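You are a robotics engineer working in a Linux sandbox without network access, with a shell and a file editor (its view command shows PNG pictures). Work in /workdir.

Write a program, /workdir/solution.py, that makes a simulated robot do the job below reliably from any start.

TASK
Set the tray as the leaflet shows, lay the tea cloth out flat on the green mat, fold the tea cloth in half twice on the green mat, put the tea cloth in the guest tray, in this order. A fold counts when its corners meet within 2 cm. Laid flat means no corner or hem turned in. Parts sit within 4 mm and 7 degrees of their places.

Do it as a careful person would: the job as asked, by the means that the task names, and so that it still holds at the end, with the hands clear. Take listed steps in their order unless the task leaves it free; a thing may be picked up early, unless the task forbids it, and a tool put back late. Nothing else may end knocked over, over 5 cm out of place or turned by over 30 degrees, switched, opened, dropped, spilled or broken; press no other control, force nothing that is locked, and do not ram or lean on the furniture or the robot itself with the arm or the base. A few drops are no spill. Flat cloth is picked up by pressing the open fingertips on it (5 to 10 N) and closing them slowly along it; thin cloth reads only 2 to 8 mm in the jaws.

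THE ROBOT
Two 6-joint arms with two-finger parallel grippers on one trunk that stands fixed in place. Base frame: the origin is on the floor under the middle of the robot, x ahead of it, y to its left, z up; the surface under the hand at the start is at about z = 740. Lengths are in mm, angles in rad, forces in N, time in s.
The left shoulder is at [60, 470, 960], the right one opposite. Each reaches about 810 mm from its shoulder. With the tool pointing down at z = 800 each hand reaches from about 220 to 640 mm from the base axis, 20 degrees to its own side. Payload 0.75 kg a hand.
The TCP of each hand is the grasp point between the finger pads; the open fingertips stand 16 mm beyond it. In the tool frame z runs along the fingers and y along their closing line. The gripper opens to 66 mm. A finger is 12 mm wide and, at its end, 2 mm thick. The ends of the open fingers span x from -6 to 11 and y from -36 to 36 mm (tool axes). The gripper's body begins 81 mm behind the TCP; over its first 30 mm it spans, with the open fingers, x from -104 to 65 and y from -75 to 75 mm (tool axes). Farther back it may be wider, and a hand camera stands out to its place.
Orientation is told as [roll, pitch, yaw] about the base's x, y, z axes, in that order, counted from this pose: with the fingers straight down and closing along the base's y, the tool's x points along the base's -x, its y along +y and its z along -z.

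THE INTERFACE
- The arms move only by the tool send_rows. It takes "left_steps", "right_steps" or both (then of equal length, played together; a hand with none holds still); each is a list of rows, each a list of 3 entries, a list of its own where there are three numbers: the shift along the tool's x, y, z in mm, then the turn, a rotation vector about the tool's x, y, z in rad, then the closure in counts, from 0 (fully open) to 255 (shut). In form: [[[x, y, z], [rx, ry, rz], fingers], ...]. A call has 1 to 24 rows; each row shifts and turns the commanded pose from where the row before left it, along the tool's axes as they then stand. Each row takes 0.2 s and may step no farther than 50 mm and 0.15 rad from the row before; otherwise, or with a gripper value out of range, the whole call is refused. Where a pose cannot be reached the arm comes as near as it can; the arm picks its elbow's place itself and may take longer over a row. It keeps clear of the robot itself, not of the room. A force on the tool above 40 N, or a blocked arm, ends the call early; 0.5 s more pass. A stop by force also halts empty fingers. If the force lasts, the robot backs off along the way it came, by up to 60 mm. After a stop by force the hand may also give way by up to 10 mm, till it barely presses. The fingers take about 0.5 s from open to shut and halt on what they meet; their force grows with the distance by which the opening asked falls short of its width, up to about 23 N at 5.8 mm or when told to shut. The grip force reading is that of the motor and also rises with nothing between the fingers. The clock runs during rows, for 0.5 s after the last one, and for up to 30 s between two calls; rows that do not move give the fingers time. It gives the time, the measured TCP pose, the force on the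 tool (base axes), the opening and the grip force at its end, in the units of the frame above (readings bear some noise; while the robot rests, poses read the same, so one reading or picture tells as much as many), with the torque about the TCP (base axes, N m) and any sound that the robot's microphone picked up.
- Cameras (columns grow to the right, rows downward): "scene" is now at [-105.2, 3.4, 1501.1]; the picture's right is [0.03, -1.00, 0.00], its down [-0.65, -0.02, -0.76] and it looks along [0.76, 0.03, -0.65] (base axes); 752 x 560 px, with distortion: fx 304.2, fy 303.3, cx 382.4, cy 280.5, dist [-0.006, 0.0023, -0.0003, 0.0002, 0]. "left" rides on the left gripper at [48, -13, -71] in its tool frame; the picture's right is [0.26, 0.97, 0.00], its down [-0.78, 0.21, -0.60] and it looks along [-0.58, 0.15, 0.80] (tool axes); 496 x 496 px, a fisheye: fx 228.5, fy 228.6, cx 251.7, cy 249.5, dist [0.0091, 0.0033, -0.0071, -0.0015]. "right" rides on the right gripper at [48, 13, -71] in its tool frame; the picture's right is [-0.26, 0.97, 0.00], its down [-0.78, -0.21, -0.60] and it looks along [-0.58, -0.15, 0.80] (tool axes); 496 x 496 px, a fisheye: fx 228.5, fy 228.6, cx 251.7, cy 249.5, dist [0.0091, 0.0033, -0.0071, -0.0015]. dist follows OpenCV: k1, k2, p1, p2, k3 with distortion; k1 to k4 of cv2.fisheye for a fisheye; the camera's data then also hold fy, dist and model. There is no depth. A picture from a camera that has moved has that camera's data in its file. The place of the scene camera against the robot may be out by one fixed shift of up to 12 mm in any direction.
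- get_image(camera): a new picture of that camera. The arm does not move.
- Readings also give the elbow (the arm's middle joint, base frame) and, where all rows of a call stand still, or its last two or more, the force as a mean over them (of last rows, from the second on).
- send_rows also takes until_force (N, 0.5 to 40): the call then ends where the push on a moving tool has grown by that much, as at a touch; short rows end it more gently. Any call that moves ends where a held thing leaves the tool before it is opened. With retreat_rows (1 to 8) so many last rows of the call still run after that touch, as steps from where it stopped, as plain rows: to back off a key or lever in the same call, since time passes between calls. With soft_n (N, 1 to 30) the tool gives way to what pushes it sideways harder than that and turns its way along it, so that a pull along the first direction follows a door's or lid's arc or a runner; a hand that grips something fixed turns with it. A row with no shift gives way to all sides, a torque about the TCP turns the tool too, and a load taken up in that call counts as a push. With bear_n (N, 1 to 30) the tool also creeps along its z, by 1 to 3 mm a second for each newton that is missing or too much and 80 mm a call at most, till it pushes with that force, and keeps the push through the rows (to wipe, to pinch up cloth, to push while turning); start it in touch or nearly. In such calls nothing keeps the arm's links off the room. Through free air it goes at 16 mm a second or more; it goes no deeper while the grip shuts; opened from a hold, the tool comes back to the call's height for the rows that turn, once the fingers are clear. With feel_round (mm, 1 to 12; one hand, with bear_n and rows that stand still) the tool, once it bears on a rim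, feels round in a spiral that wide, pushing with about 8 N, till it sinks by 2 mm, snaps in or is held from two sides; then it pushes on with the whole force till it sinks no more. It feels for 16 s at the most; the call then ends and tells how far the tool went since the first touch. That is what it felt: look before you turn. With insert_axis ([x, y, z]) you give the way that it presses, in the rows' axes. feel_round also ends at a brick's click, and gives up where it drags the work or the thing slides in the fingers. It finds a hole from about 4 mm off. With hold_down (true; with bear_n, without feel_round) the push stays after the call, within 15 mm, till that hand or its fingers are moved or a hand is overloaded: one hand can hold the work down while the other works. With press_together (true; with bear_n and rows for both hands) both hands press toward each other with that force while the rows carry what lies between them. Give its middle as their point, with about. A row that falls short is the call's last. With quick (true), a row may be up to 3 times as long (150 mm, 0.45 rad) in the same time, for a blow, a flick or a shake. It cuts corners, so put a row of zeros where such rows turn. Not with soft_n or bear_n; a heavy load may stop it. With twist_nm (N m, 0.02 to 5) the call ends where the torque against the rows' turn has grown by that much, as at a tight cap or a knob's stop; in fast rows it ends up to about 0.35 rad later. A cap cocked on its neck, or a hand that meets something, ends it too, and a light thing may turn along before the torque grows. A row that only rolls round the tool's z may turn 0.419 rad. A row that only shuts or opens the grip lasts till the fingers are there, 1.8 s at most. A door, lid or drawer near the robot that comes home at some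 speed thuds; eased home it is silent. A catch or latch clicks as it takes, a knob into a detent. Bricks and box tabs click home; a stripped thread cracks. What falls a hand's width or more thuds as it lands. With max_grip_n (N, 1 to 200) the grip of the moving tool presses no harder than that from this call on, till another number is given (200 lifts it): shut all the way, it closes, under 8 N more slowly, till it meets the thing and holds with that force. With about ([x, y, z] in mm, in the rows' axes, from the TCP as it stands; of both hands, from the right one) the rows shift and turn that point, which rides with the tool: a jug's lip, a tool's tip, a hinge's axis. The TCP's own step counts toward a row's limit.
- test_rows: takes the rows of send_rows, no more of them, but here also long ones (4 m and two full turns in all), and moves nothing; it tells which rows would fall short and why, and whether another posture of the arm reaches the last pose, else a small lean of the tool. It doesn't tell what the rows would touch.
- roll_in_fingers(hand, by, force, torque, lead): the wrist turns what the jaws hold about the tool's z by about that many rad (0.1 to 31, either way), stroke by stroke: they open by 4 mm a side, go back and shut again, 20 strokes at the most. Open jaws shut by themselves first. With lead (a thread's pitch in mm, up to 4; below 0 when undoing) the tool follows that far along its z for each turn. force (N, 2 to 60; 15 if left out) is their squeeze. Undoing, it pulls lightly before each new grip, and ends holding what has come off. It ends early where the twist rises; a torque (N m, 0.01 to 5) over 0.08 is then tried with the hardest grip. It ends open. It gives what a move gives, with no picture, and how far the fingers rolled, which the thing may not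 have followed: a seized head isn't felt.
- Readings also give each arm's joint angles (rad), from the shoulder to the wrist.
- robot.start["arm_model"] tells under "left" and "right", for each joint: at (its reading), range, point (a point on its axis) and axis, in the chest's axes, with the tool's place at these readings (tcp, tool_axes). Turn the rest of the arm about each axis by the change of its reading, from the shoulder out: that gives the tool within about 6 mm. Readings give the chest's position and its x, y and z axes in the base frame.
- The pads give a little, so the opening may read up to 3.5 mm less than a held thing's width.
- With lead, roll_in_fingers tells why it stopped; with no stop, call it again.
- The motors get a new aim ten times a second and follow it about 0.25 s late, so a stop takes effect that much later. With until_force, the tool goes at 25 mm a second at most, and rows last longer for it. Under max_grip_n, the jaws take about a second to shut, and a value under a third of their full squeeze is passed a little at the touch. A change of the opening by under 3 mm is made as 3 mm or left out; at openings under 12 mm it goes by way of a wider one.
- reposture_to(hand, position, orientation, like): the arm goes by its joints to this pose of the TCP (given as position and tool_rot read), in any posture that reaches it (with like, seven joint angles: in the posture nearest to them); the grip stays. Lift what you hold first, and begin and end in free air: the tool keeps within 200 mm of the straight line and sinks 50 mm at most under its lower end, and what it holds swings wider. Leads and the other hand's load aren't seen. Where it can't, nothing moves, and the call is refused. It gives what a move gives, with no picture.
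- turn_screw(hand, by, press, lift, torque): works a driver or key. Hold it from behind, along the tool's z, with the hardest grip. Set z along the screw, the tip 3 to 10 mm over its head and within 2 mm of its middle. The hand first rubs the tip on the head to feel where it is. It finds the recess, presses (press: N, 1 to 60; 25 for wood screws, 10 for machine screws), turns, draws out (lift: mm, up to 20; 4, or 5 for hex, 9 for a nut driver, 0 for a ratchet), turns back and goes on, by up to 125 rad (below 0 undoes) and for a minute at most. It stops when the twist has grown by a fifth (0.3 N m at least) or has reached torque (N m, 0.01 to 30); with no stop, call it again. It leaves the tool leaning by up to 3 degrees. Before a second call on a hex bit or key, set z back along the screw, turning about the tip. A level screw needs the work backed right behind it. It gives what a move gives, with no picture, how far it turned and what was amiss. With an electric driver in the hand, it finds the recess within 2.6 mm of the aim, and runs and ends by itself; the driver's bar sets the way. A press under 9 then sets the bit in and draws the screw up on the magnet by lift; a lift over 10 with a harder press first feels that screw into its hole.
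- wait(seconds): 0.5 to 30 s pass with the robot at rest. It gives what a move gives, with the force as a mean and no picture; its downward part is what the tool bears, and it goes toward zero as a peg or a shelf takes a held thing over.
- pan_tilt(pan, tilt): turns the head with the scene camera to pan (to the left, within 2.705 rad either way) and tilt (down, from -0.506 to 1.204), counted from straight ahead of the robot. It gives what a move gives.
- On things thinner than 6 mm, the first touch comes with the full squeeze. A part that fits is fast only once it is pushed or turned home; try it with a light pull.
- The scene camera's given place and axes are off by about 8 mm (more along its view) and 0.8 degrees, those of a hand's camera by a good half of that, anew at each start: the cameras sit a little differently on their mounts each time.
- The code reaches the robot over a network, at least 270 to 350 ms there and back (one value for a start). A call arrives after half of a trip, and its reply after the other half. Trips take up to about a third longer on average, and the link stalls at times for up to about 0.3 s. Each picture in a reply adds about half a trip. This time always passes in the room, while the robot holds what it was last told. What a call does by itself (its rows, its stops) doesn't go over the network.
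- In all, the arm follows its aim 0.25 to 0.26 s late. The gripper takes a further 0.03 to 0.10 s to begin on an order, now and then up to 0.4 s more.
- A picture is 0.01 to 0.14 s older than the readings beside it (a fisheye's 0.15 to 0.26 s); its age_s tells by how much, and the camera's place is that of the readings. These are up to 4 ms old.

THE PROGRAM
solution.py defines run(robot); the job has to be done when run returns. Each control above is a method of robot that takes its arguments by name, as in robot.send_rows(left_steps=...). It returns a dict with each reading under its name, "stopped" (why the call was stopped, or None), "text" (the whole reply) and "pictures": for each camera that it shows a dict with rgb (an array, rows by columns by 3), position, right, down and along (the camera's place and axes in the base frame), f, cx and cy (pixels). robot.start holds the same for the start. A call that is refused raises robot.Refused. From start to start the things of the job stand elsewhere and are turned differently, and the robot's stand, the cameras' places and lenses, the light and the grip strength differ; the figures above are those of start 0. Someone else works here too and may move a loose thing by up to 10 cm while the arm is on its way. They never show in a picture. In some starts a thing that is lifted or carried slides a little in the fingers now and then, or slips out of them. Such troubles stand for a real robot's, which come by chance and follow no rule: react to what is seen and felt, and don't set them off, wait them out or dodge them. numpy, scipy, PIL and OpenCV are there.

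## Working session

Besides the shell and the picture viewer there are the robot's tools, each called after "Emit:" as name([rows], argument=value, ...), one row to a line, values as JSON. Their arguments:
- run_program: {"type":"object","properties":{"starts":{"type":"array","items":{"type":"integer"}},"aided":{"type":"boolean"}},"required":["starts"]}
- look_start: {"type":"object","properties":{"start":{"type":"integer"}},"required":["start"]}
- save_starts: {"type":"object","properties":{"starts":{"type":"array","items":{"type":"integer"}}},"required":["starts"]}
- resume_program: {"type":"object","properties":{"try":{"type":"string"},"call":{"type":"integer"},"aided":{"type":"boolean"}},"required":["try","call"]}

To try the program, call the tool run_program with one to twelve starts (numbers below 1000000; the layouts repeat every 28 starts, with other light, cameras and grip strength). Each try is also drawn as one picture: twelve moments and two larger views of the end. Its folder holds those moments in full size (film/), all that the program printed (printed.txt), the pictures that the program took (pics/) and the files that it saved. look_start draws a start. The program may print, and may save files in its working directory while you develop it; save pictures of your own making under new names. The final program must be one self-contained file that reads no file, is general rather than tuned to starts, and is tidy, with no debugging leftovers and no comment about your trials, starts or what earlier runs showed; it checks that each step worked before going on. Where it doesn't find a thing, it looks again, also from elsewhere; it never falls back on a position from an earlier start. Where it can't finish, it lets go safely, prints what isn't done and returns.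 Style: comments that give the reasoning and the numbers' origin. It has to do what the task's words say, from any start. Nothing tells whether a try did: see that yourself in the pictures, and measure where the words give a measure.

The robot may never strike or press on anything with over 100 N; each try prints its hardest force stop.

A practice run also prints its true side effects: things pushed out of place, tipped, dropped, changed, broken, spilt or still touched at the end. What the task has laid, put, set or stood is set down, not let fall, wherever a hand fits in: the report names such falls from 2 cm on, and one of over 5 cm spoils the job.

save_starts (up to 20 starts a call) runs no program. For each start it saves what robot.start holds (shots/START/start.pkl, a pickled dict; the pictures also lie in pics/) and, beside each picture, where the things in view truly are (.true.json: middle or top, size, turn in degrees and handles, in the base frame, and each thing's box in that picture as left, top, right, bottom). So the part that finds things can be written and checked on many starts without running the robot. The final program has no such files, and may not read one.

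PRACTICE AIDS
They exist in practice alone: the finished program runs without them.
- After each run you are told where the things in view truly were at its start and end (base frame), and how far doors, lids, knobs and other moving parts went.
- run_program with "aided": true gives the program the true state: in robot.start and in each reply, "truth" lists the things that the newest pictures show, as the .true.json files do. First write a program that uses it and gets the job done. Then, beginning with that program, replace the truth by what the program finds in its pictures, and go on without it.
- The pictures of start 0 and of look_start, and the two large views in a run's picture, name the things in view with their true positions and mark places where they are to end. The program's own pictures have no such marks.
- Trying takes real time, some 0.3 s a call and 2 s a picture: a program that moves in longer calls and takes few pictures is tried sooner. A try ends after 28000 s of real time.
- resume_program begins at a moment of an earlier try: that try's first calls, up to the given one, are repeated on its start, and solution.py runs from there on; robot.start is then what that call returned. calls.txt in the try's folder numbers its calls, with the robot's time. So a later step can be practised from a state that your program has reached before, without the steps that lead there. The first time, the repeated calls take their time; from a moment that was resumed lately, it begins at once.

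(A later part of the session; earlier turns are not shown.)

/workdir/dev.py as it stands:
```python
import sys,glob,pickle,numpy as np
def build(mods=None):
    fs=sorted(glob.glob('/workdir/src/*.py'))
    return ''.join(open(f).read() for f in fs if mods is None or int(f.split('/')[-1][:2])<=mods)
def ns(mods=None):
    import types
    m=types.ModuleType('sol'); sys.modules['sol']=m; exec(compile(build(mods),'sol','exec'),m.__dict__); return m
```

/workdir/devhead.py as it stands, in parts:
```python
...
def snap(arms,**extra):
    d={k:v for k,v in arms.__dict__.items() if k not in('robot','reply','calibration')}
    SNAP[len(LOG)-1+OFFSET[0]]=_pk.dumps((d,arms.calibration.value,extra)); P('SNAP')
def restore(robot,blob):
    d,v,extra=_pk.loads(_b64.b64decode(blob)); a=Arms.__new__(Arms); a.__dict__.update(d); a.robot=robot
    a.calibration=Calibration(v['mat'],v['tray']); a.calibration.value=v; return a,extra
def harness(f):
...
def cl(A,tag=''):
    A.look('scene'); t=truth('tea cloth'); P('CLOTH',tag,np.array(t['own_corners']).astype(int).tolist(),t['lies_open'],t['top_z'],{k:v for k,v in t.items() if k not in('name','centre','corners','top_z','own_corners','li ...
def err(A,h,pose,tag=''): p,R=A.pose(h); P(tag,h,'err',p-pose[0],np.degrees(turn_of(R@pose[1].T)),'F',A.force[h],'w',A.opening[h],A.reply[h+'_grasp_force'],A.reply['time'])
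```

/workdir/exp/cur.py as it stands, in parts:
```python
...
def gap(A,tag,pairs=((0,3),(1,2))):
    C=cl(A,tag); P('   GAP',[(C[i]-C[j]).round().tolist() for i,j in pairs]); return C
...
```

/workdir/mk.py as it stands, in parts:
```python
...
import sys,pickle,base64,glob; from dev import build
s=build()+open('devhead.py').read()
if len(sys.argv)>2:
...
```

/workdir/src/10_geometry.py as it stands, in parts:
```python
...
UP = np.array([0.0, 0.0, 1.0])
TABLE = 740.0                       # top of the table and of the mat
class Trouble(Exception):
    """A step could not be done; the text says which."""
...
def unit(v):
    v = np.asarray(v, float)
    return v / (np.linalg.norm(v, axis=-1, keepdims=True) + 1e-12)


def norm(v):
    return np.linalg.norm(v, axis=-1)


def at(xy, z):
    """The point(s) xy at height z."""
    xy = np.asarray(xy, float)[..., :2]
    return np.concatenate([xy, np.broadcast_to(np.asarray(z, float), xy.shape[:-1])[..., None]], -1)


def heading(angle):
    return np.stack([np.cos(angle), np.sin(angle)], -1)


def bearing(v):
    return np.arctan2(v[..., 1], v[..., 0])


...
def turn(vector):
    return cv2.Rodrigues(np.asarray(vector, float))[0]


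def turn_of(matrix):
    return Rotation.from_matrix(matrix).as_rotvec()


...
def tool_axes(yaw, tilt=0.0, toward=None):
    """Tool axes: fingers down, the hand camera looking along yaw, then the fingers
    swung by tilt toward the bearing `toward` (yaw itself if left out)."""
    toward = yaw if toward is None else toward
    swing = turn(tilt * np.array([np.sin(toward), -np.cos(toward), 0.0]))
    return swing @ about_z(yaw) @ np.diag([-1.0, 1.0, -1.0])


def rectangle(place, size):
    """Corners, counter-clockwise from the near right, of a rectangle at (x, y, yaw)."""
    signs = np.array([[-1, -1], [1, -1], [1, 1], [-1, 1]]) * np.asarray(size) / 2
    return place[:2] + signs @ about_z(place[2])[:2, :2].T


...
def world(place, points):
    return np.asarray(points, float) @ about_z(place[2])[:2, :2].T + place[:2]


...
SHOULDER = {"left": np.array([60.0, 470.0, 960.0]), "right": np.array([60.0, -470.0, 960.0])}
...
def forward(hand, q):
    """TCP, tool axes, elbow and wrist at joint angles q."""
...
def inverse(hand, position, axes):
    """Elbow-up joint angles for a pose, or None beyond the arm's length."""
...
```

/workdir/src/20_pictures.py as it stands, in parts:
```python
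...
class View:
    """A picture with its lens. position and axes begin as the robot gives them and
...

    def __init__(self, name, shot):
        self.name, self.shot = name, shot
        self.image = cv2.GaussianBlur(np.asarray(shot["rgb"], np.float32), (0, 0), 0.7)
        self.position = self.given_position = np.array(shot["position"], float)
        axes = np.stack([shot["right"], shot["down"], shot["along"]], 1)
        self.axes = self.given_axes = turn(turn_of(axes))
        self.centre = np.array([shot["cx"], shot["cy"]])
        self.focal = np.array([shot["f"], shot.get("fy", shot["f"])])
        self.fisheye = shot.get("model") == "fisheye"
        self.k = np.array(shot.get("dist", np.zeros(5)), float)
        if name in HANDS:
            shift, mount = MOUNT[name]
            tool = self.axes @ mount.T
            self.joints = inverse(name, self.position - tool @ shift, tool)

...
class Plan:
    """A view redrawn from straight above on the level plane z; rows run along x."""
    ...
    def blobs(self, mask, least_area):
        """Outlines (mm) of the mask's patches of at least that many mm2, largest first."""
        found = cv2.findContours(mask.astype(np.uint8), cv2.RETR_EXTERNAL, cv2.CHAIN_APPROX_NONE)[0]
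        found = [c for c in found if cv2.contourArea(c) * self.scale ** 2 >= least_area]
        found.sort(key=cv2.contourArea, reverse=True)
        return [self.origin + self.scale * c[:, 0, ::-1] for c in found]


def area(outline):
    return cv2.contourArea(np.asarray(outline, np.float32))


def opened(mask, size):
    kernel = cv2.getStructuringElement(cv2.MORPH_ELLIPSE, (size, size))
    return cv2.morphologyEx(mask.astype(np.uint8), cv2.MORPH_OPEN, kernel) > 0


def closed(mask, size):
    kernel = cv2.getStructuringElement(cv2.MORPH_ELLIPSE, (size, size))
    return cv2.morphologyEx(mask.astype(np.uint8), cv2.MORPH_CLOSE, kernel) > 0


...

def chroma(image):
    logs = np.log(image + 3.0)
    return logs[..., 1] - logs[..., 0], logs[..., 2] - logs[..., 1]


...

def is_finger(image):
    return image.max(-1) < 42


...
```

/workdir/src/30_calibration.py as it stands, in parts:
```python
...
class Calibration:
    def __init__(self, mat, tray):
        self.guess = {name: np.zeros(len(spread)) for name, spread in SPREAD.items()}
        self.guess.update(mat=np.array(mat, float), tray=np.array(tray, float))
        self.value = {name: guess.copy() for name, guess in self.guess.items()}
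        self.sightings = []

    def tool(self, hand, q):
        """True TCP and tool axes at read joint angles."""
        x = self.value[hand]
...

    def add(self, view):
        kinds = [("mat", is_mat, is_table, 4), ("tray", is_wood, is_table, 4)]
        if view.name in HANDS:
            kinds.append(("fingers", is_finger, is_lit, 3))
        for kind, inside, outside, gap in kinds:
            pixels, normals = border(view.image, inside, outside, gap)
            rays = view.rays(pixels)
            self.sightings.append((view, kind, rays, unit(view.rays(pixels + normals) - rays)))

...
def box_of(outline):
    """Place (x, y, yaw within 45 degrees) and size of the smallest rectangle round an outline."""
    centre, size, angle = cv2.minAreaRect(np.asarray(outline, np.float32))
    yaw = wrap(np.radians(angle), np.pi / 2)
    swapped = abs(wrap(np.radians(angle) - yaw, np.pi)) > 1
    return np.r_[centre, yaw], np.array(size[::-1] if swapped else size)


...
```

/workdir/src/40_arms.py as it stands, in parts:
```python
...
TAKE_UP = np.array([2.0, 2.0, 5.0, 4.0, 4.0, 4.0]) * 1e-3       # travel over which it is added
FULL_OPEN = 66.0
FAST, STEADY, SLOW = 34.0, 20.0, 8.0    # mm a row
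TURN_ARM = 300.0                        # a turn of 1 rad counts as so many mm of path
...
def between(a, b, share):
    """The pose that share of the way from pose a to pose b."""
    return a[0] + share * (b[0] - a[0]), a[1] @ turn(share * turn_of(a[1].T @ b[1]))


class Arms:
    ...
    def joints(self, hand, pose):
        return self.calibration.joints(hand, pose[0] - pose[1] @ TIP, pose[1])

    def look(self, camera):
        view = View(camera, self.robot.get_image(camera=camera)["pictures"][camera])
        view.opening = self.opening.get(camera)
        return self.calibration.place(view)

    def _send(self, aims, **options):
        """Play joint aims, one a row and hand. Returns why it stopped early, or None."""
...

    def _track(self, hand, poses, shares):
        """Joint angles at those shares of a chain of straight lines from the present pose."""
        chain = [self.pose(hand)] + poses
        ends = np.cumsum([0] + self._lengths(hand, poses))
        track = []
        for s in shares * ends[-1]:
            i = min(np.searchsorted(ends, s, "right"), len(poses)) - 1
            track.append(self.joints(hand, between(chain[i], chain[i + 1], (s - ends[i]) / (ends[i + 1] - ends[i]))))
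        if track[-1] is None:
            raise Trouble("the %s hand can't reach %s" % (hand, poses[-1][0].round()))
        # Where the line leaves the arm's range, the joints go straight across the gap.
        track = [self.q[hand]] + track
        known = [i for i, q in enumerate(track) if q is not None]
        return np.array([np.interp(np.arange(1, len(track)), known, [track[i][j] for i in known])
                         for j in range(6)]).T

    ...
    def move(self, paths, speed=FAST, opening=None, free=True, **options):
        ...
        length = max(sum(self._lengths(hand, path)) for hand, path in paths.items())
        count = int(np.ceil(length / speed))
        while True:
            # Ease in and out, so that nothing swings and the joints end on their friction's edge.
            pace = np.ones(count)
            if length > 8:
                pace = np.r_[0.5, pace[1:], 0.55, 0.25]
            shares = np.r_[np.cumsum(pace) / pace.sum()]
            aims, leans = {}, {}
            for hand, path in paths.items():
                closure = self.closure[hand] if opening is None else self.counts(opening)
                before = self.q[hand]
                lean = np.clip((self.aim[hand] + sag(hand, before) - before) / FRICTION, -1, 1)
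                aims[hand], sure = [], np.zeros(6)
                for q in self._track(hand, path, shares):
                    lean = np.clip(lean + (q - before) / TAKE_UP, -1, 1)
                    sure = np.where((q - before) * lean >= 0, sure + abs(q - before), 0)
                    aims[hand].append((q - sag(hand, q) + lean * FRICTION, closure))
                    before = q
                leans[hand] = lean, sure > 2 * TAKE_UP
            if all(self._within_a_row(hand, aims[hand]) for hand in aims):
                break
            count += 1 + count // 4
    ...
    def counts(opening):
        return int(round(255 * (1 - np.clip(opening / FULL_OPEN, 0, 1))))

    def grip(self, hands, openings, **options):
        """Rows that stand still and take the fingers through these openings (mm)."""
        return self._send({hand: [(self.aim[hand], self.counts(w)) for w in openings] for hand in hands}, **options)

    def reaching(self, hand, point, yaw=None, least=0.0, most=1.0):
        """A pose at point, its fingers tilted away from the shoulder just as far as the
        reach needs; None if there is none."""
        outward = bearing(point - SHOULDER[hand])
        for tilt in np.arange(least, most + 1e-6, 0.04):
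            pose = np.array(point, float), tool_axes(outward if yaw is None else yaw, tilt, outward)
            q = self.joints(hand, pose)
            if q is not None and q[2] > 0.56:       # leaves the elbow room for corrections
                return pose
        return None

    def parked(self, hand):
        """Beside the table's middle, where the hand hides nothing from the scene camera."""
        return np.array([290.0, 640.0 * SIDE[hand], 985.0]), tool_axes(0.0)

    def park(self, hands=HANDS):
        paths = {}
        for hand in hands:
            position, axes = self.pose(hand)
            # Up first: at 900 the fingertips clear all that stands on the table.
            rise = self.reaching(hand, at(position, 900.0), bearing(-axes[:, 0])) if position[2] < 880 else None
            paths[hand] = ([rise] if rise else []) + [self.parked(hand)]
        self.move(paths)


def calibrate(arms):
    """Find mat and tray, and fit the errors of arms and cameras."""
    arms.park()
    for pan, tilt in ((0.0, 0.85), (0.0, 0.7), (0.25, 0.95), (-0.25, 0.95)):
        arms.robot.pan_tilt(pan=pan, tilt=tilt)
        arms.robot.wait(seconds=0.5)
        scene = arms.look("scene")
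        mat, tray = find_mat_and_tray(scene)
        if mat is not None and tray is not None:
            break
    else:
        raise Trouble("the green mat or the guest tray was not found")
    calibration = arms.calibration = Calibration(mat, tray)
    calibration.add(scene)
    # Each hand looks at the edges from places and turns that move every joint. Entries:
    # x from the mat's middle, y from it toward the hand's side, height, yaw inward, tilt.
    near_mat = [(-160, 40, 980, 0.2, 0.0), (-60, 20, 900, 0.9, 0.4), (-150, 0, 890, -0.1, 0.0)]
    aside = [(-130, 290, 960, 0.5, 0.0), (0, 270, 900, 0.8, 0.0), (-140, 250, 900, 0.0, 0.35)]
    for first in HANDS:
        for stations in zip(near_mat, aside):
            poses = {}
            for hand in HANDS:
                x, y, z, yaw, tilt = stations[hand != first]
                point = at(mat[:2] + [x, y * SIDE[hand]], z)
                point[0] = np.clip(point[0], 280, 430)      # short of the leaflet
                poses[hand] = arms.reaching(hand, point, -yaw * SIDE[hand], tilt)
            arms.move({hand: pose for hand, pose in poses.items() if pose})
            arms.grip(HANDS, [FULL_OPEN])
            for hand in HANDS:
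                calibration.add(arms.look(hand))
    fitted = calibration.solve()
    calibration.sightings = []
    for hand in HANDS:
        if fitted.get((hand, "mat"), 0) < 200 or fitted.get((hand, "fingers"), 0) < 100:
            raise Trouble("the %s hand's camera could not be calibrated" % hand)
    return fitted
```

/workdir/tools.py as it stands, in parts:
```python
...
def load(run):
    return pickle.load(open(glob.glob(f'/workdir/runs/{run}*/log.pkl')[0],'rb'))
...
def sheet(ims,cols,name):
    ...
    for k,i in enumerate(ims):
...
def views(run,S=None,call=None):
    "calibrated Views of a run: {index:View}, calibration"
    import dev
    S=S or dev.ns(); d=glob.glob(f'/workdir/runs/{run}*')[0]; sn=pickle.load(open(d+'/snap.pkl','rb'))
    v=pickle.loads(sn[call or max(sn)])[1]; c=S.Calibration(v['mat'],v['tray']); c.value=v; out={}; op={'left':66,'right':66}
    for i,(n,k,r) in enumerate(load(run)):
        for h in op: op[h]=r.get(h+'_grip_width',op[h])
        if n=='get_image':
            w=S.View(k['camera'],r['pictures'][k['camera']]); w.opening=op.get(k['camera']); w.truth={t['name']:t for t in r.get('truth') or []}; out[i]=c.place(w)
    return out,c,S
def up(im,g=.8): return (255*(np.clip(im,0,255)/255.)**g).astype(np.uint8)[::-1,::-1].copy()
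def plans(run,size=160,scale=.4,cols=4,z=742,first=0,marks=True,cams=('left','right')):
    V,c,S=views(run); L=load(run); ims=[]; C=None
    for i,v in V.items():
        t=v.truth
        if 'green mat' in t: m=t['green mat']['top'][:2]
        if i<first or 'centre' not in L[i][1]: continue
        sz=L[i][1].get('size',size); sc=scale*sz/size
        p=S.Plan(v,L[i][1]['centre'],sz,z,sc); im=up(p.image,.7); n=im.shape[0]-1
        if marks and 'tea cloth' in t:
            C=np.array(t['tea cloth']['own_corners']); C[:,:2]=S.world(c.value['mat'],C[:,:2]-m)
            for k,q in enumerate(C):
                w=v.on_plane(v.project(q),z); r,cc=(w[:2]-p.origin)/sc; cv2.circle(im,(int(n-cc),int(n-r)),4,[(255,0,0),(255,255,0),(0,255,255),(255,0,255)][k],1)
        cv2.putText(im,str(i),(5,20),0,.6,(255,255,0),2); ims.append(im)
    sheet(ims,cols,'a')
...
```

```bash
cd /workdir && python3 - <<'E'
s=open('src/20_pictures.py').read()
s=s.replace('''    def __init__(self, name, shot):
        self.name, self.shot = name, shot
        self.image = cv2.GaussianBlur(np.asarray(shot["rgb"], np.float32), (0, 0), 0.7)
''','''    def __init__(self, name, shot):
        self.name = name
        self.image = cv2.GaussianBlur(np.asarray(shot["rgb"], np.float32), (0, 0), 0.7)
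''')
s=s.replace('''def is_finger(image):''','''def is_blue(image):
    return (chroma(image)[1] > 0.06) & (image[..., 2] > image[..., 0] + 7)


def is_pale(image):
    """Less yellow than table, mat and wood: the cloth's stripes and sheen, china, paper."""
    return (chroma(image)[1] > -0.17) & (image.max(-1) > 45)


def is_finger(image):''')
s=s.replace('''def chroma(image):''','''MAT_COLOUR = np.array([89.0, 106.0, 70.0])      # each camera's gains make the mat look so


def chroma(image):''')
open('src/20_pictures.py','w').write(s)

s=open('src/30_calibration.py').read()
s=s.replace('''        self.sightings = []

    def tool''','''        self.sightings = []
        self.gain = {}

    def tool''')
s=s.replace('''    def add(self, view):
''','''    def balance(self, views):
        """Take one camera's colour cast and exposure from the middle of the mat."""
        points = at(world(self.value["mat"], np.mgrid[-130:130:10, -130:130:10].reshape(2, -1).T), TABLE)
        colours = np.concatenate([view.colours(points) for view in views])
        green = (colours[:, 1] > 50) & (colours[:, 1] > colours[:, 0]) & (colours[:, 1] > colours[:, 2])
        if green.sum() > 100:
            gain = self.gain[views[0].name] = np.float32(MAT_COLOUR / np.median(colours[green], 0))
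            for view in views:
                view.image *= gain

    def add(self, view):
''')
open('src/30_calibration.py','w').write(s)

s=open('src/40_arms.py').read()
s=s.replace('''        view.opening = self.opening.get(camera)
''','''        view.opening = self.opening.get(camera)
        view.image *= self.calibration.gain.get(camera, 1)
''')
s=s.replace('''    calibration.add(scene)
''','''    views = {"scene": [scene], "left": [], "right": []}
''')
s=s.replace('''                calibration.add(arms.look(hand))
''','''                views[hand].append(arms.look(hand))
    for series in views.values():
        calibration.balance(series)
        for view in series:
            calibration.add(view)
''')
open('src/40_arms.py','w').write(s)

s=open('devhead.py').read()
s=s.replace("_pk.dumps((d,arms.calibration.value,extra))","_pk.dumps((d,arms.calibration.value,dict(extra,gain=arms.calibration.gain)))")
s=s.replace("a.calibration.value=v; return a,extra","a.calibration.value=v; a.calibration.gain=extra.get('gain',{}); return a,extra")
open('devhead.py','w').write(s)

s=open('tools.py').read()
s=s.replace('''    return out,c,S''','''    gain=pickle.loads(sn[call or max(sn)])[2].get('gain')
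    if gain:
        for w in out.values(): w.image*=gain[w.name]
    else:
        for n in ('scene','left','right'):
            vs=[w for w in out.values() if w.name==n]
            if vs: c.balance(vs)
    return out,c,S''')
open('tools.py','w').write(s)
E
cat > src/70_seeing_cloth.py <<'E'


# -------------------------------------------------------- seeing the cloth

CLOTH = 300.0                       # the side of the square tea cloth
STRIPES = np.array([1, 3, 5]) / 6   # where its white stripes meet two of its hems


def cloth_mask(plan):
    """The blue parts and the stripes and sheen between them."""
    blue = opened(is_blue(plan.image), 3)
    beside = cv2.distanceTransform(np.uint8(~blue), cv2.DIST_L2, 3) * plan.scale < 7
    return opened(closed(blue, int(11 / plan.scale) | 1) | (beside & is_pale(plan.image)), 3)


class Corner:
    """A tip of an outline: where it is, its angle, and which way the cloth lies from it."""

    def __init__(self, outline, index):
        self.index, self.point = index, outline[index]
        arms = [outline[(index + s * np.arange(4, 17)) % len(outline)] for s in (-1, 1)]
        self.back, self.ahead = (unit(arm[-5:].mean(0) - arm[:5].mean(0)) for arm in arms)
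        self.angle = (bearing(self.back) - bearing(self.ahead)) % (2 * np.pi)
        self.inward = heading(bearing(self.ahead) + self.angle / 2)
        # Blur rounds a tip off, and a turned-in tip is missing altogether: the gap between
        # the outline and the point where its two edges would meet tells which.
        a, b = (arm.mean(0) for arm in arms)
        along = np.linalg.lstsq(np.stack([self.back, -self.ahead], 1), b - a, rcond=None)[0][0]
        self.tip = a + along * self.back
        self.blunt = norm(outline - self.tip).min()
        if self.blunt > 6:
            self.tip = self.point


class Shape:
    """The cloth's outline on a level plane, counter-clockwise in steps of 2 mm."""
    STEP = 2.0

    def __init__(self, view, outline, z):
        self.view, self.z = view, z
        if cv2.contourArea(np.float32(outline), oriented=True) < 0:
            outline = outline[::-1]
        outline = sum(np.roll(outline, k, 0) for k in range(-2, 3)) / 5
        ring = np.concatenate([outline, outline[:1]])
        run = np.r_[0, np.cumsum(norm(np.diff(ring, axis=0)))]
        self.outline = np.stack([np.interp(np.arange(0, run[-1], self.STEP), run, c) for c in ring.T], 1)
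        self.area = area(self.outline)
        self.place, self.size = box_of(self.outline)
        back, ahead = (np.roll(self.outline, k, 0) - self.outline for k in (11, -11))
        angle = (bearing(back) - bearing(ahead)) % (2 * np.pi)
        sharpest = angle <= np.min([np.roll(angle, k) for k in range(-10, 11)], 0)
        self.corners = [Corner(self.outline, i) for i in np.flatnonzero(sharpest & (angle < 2.45))]

    @classmethod
    def seen(cls, view, centre, size, z=TABLE + 2, scale=1.0, least_area=6000):
        plan = Plan(view, centre, size, z, scale)
        found = plan.blobs(cloth_mask(plan), least_area)
        return cls(view, found[0], z) if found else None

    def depth(self, points):
        """How far inside the outline points lie; negative outside."""
        ring = np.float32(self.outline)
        points = np.asarray(points, float)
        found = [cv2.pointPolygonTest(ring, tuple(p), True) for p in points.reshape(-1, 2)]
        return np.reshape(found, points.shape[:-1])

    def edge(self, first, second):
        """The outline from one corner on to another."""
        count = (second.index - first.index) % len(self.outline)
        return np.roll(self.outline, -first.index, 0)[:count + 1]

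    def whiteness(self, points):
        """About 0 on blue and 1 on a stripe: a stripe gives back three times the red."""
        red = self.view.colours(at(points, self.z))[..., 0]
        return red / np.percentile(red, 35) / 1.5 - 2 / 3
E
cat > t4.py <<'E'
from tools import *
ims=[]
for run,k in (('013',-1),('014',-1),('015',-1),('017',2),('023',-1),('024',-1),('025',-1),('026',-1),('027',-1),('030',-1),('009',-1),('012',-1)):
    try: V,c,S=views(run)
    except Exception as e: print(run,e); continue
    v=[v for i,v in V.items() if v.name=='scene'][k]
    p=S.Plan(v,(450,-20),(460,500),742,1.0); im=up(p.image,.7); sh=S.Shape.seen(v,(450,-20),(460,700))
    px=lambda q:(int(499-(q[1]-p.origin[1])),int(459-(q[0]-p.origin[0])))
    for q in sh.outline: cv2.circle(im,px(q),0,(255,255,0))
    for k in sh.corners:
        cv2.circle(im,px(k.tip),3,(255,0,0),1); cv2.line(im,px(k.tip),px(k.tip+k.inward*20),(255,0,0)); cv2.putText(im,'%d/%.0f'%(np.degrees(k.angle),k.blunt),px(k.tip-k.inward*12),0,.45,(0,0,0),1)
    t=v.truth; C=np.array(t['tea cloth']['own_corners']); C=S.world(c.value['mat'],C[:,:2]-[465,-70])
    for q in C: cv2.circle(im,px(q),5,(0,255,255),1)
    cv2.putText(im,'%s %.2f %.2f'%(run,sh.area/9e4,t['tea cloth']['lies_open']),(5,20),0,.6,(0,0,0),2); ims.append(im)
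sheet(ims,4,'a')
E
python3 t4.py
```

```text
(no output)
```

View /workdir/v/a.png

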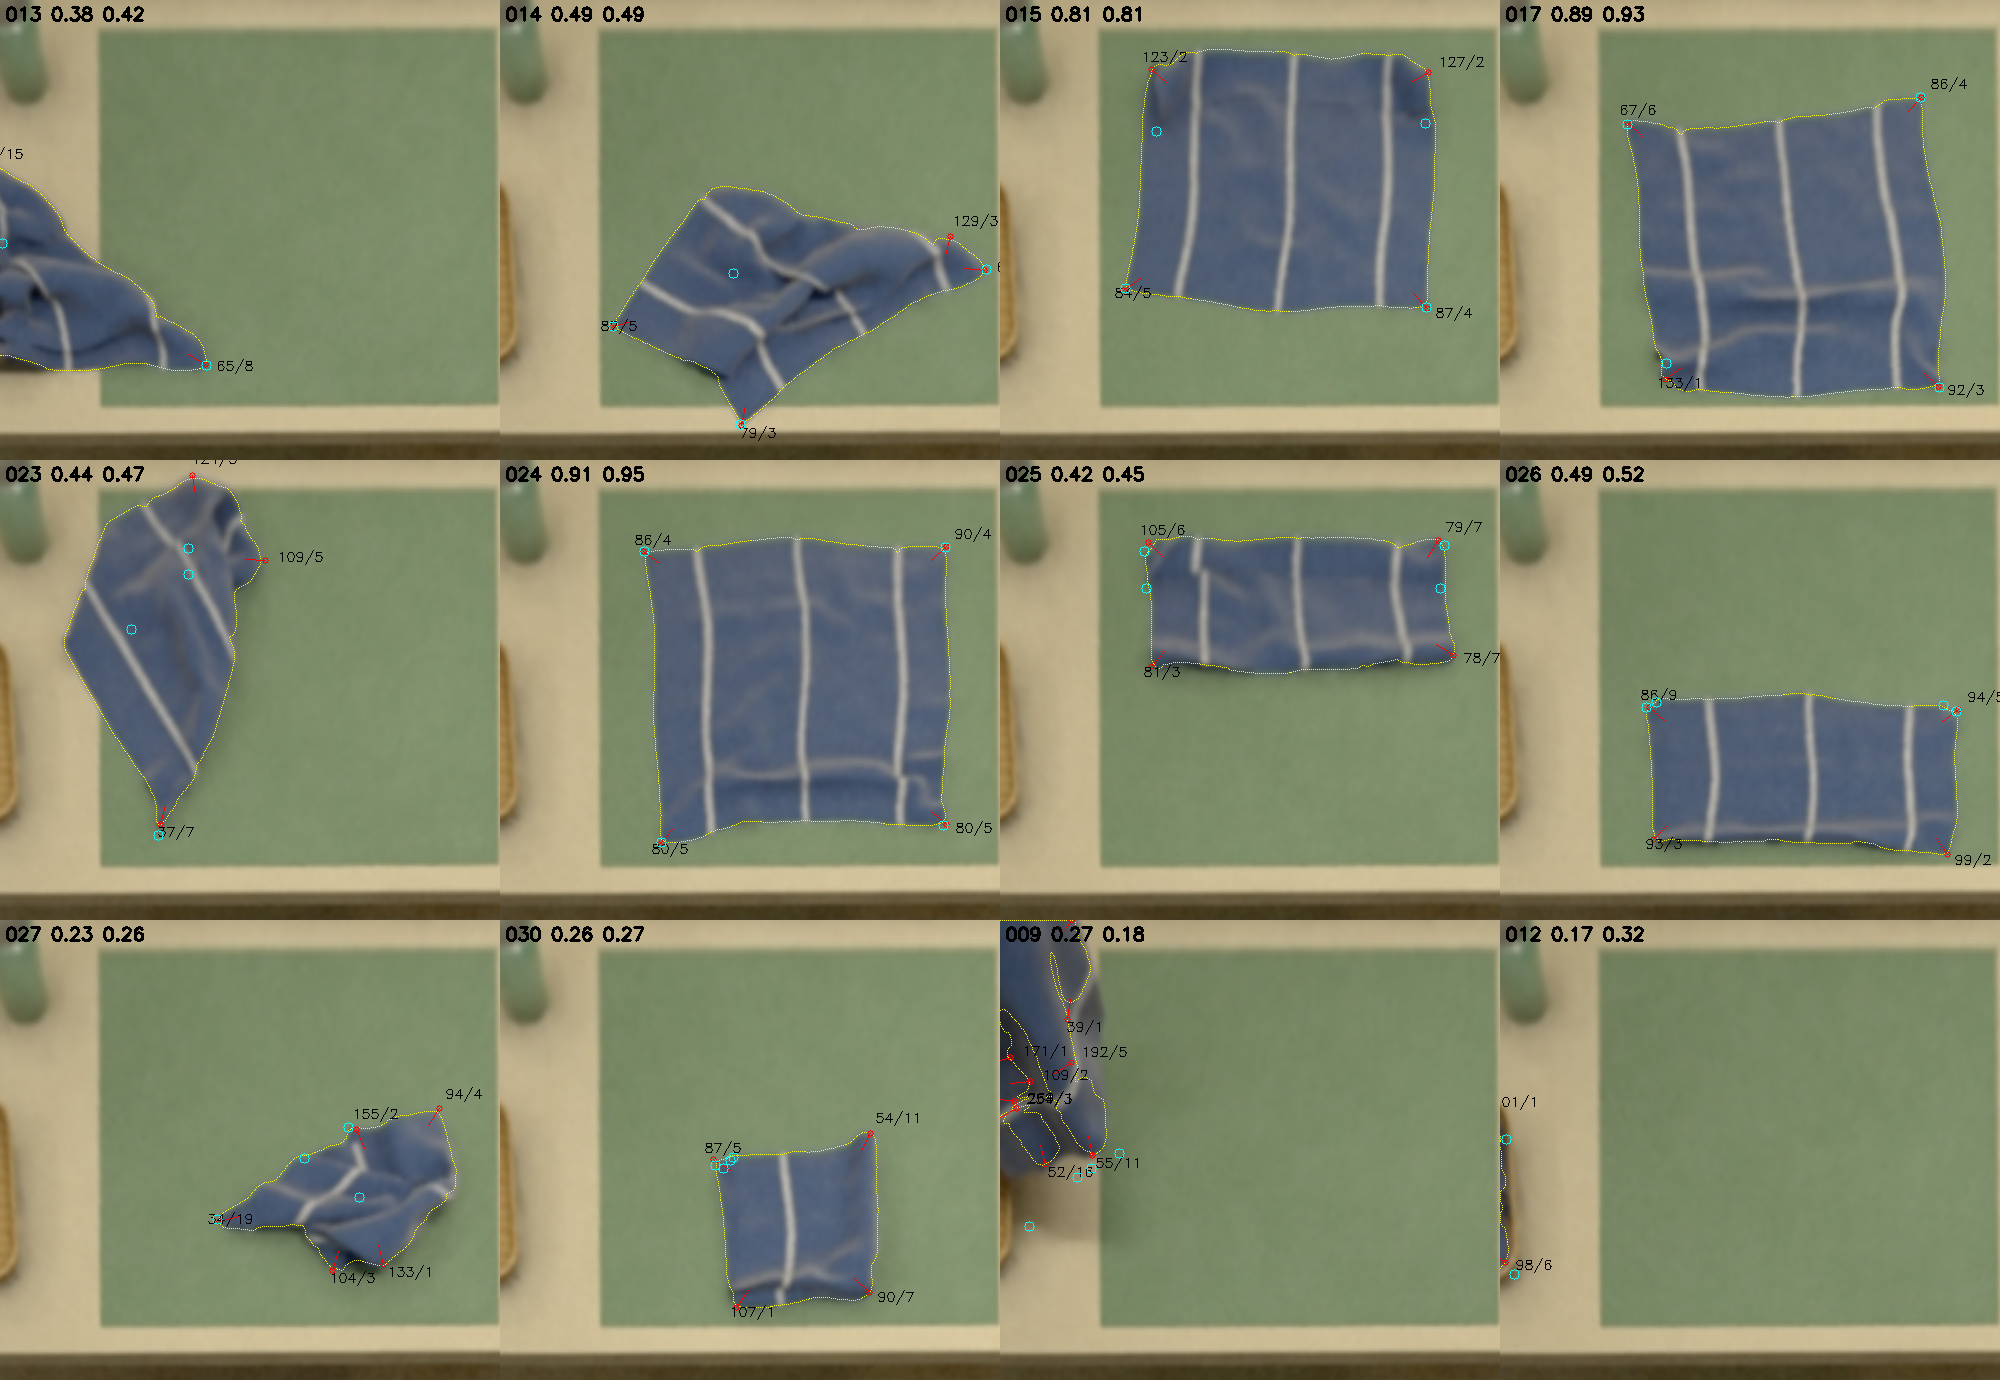

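```bash
cd /workdir && python3 - <<'E'
s=open('src/40_arms.py').read()
old=s[s.index('    def _track(self'):s.index('            aims, leans = {}, {}')]
new='''    def _track(self, hand, poses, lengths, shares):
        """Joint angles at those shares of a chain of straight lines from the present pose."""
        chain = [self.pose(hand)] + poses
        ends = np.r_[0, np.cumsum(lengths)]
        track = []
        for s in shares * ends[-1]:
            i = min(np.searchsorted(ends, s, "right"), len(poses)) - 1
            track.append(self.joints(hand, between(chain[i], chain[i + 1], (s - ends[i]) / lengths[i])))
        if track[-1] is None:
            raise Trouble("the %s hand can't reach %s" % (hand, poses[-1][0].round()))
        # Where the line leaves the arm's range, the joints go straight across the gap.
        track = [self.q[hand]] + track
        known = [i for i, q in enumerate(track) if q is not None]
        return np.array([np.interp(np.arange(1, len(track)), known, [track[i][j] for i in known])
                         for j in range(6)]).T

    def _lengths(self, hand, poses):
        chain = [self.pose(hand)] + poses
        return [max(norm(b[0] - a[0]), TURN_ARM * norm(turn_of(a[1].T @ b[1])), 1e-3)
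                for a, b in zip(chain, chain[1:])]

    def move(self, paths, speed=FAST, opening=None, free=True, **options):
        """Move hands through poses: paths is {hand: pose or list of poses}. Paths with equally
        many poses keep step. free says that the hands end clear of everything. Returns why
        the move stopped early, or None."""
        paths = {hand: path if isinstance(path, list) else [path] for hand, path in paths.items()}
        lengths = {hand: self._lengths(hand, path) for hand, path in paths.items()}
        if len({len(path) for path in paths.values()}) == 1:
            lengths = dict.fromkeys(paths, np.max(list(lengths.values()), 0))
        length = max(sum(legs) for legs in lengths.values())
        count = int(np.ceil(length / speed))
        while True:
            # Ease in and out, so that nothing swings and the joints end on their friction's edge.
            pace = np.ones(count)
            if length > 8:
                pace = np.r_[0.5, pace[1:], 0.55, 0.25]
            shares = np.cumsum(pace) / pace.sum()
'''
s=s.replace(old,new).replace("self._track(hand, path, shares):","self._track(hand, path, lengths[hand], shares):")
old=s[s.index('    def grip(self'):s.index('    def parked(self')]
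new='''    def grip(self, hands, openings, **options):
        """Rows that stand still and take the fingers through these openings (mm)."""
        return self._send({hand: [(self.aim[hand], self.counts(w)) for w in openings] for hand in hands}, **options)

    def glide(self, hands, openings):
        """The same at an even 0.2 s a row: a slight roll to and fro keeps rows from waiting."""
        roll = np.array([0, 0, 0, 0, 0, 0.002])
        return self._send({hand: [(self.aim[hand] + i % 2 * roll, self.counts(w)) for i, w in enumerate(openings)]
                           for hand in hands})

    def press(self, hands, force):
        """With the fingertips on something, shift their aim until they push with about that force."""
        for _ in range(3):
            aims = {}
            for hand in hands:
                excess = self.force[hand][2] - force
                position, axes = forward(hand, self.aim[hand])[:2]
                aim = inverse(hand, position + UP * np.clip(excess / STIFFNESS, -4, 3), axes)
                if abs(excess) > 2.5 and aim is not None:
                    aims[hand] = [(aim, self.closure[hand])]
            if not aims or self._send(aims):
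                break

    def reaches(self, hand, pose):
        q = self.joints(hand, pose)
        return q is not None and q[2] > 0.56        # leaves the elbow room for corrections

    def swung(self, hand, point, axes, least=0.0, most=1.3):
        """A pose at point: these axes with the fingers swung away from the shoulder just as
        far as the reach needs. None if there is none."""
        outward = bearing(point - SHOULDER[hand])
        for tilt in np.arange(least, most + 1e-6, 0.03):
            pose = np.array(point, float), turn(tilt * np.array([np.sin(outward), -np.cos(outward), 0])) @ axes
            if self.reaches(hand, pose):
                return pose
        return None

    def reaching(self, hand, point, yaw=None, least=0.0, most=1.0):
        """The same from upright fingers."""
        yaw = bearing(point - SHOULDER[hand]) if yaw is None else yaw
        return self.swung(hand, point, tool_axes(yaw), least, most)

'''
s=s.replace(old,new)
s=s.replace("FULL_OPEN = 66.0\n","STIFFNESS = 2.0                         # N per mm that the aim lies below a surface\nFULL_OPEN = 66.0\n")
s=s.replace('''            rise = self.reaching(hand, at(position, 900.0), bearing(-axes[:, 0])) if position[2] < 880 else None
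''','''            rise = self.swung(hand, at(position, 900.0), axes) if position[2] < 880 else None
''')
open('src/40_arms.py','w').write(s)
s=open('src/10_geometry.py').read()
s=s.replace('''def rectangle(place, size):''','''def yaw_of(axes):
    return bearing(axes[:, 1]) - np.pi / 2


def left_of(v):
    return np.stack([-v[..., 1], v[..., 0]], -1)


def rectangle(place, size):''')
open('src/10_geometry.py','w').write(s)
E
cat > t5.py <<'E'
from tools import *
ims=[]
import dev; S=dev.ns()
for s in (0,2,7,8,10,15,23,25):
    st=pickle.load(open(f'shots/{s}/start.pkl','rb')); v=S.View('scene',st['pictures']['scene'])
    p=S.Plan(v,(560,60),(640,1000),740,2.0); ims.append(up(p.image,.8))
V,c,S=views('003') if 0 else (None,None,S)
sheet(ims,4,'a')
E
python3 t5.py; cat runs/003_start0/calls.txt | head -40 | cut -c1-100
```

```text
1 2.9 s send_rows
2 4.4 s pan_tilt
3 4.7 s get_image
4 7.5 s send_rows
5 7.8 s get_image
6 8.3 s get_image
7 10.2 s send_rows
8 10.5 s get_image
9 11.0 s get_image
10 13.6 s send_rows
11 13.9 s get_image
12 14.4 s get_image
13 16.4 s send_rows
14 16.8 s get_image
15 17.3 s get_image
16 19.1 s send_rows
17 19.5 s get_image
18 20.0 s get_image
19 21.8 s send_rows
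20 22.2 s get_image
21 22.7 s get_image
22 24.0 s send_rows
23 24.4 s get_image
24 25.6 s send_rows
25 26.7 s send_rows
26 27.7 s send_rows
```

View /workdir/v/a.png

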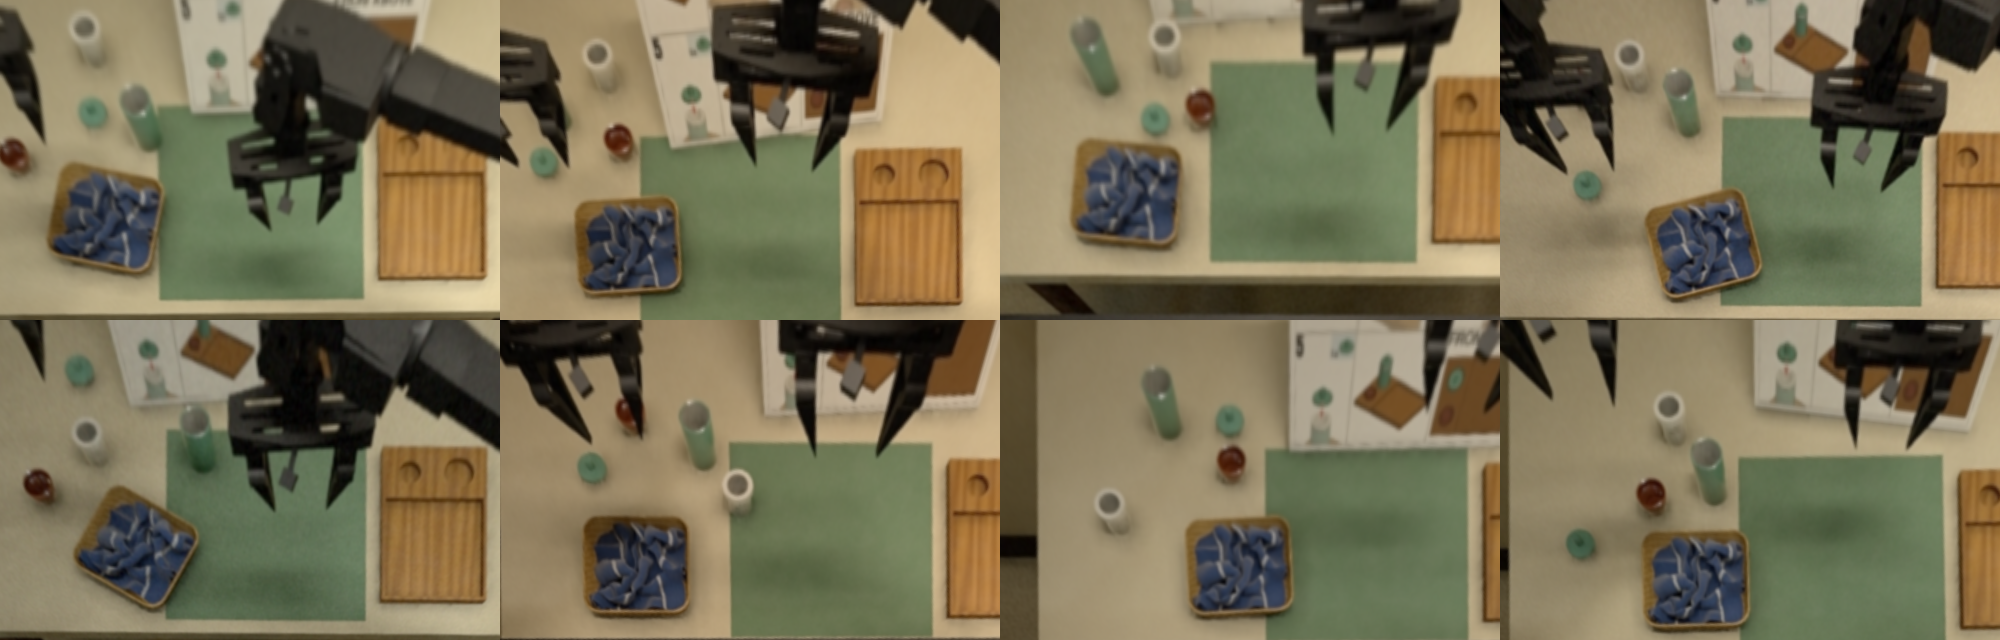

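```bash
cd /workdir && cat >> tools.py <<'E'
def shot(s,S):
    "balanced scene View of a saved start, its truth, mat, tray"
    st=pickle.load(open(f'/workdir/shots/{s}/start.pkl','rb')); v=S.View('scene',st['pictures']['scene'])
    T=json.load(open(glob.glob(f'/workdir/shots/{s}/pics/*scene.true.json')[0])); T=T if isinstance(T,list) else T['things']
    t={x['name']:x for x in T}; m=np.r_[t['green mat']['top'][:2],0.]; c=S.Calibration(m,m-[5,330,0]); c.balance([v]); return v,t,c
E
cat > t6.py <<'E'
from tools import *
import dev; S=dev.ns(); ims=[]
for s in (0,8,10,23):
    v,t,c=shot(s,S); p=S.Plan(v,(560,60),(640,1000),740,2.0); a,b=S.chroma(p.image)
    ims+= [up(p.image,.8),up(np.dstack([(a+.6)*255]*3),1),cv2.applyColorMap(up((b+.55)/.6*255,1),cv2.COLORMAP_JET)]
sheet(ims,3,'a')
E
python3 t6.py
```

```text
(no output)
```

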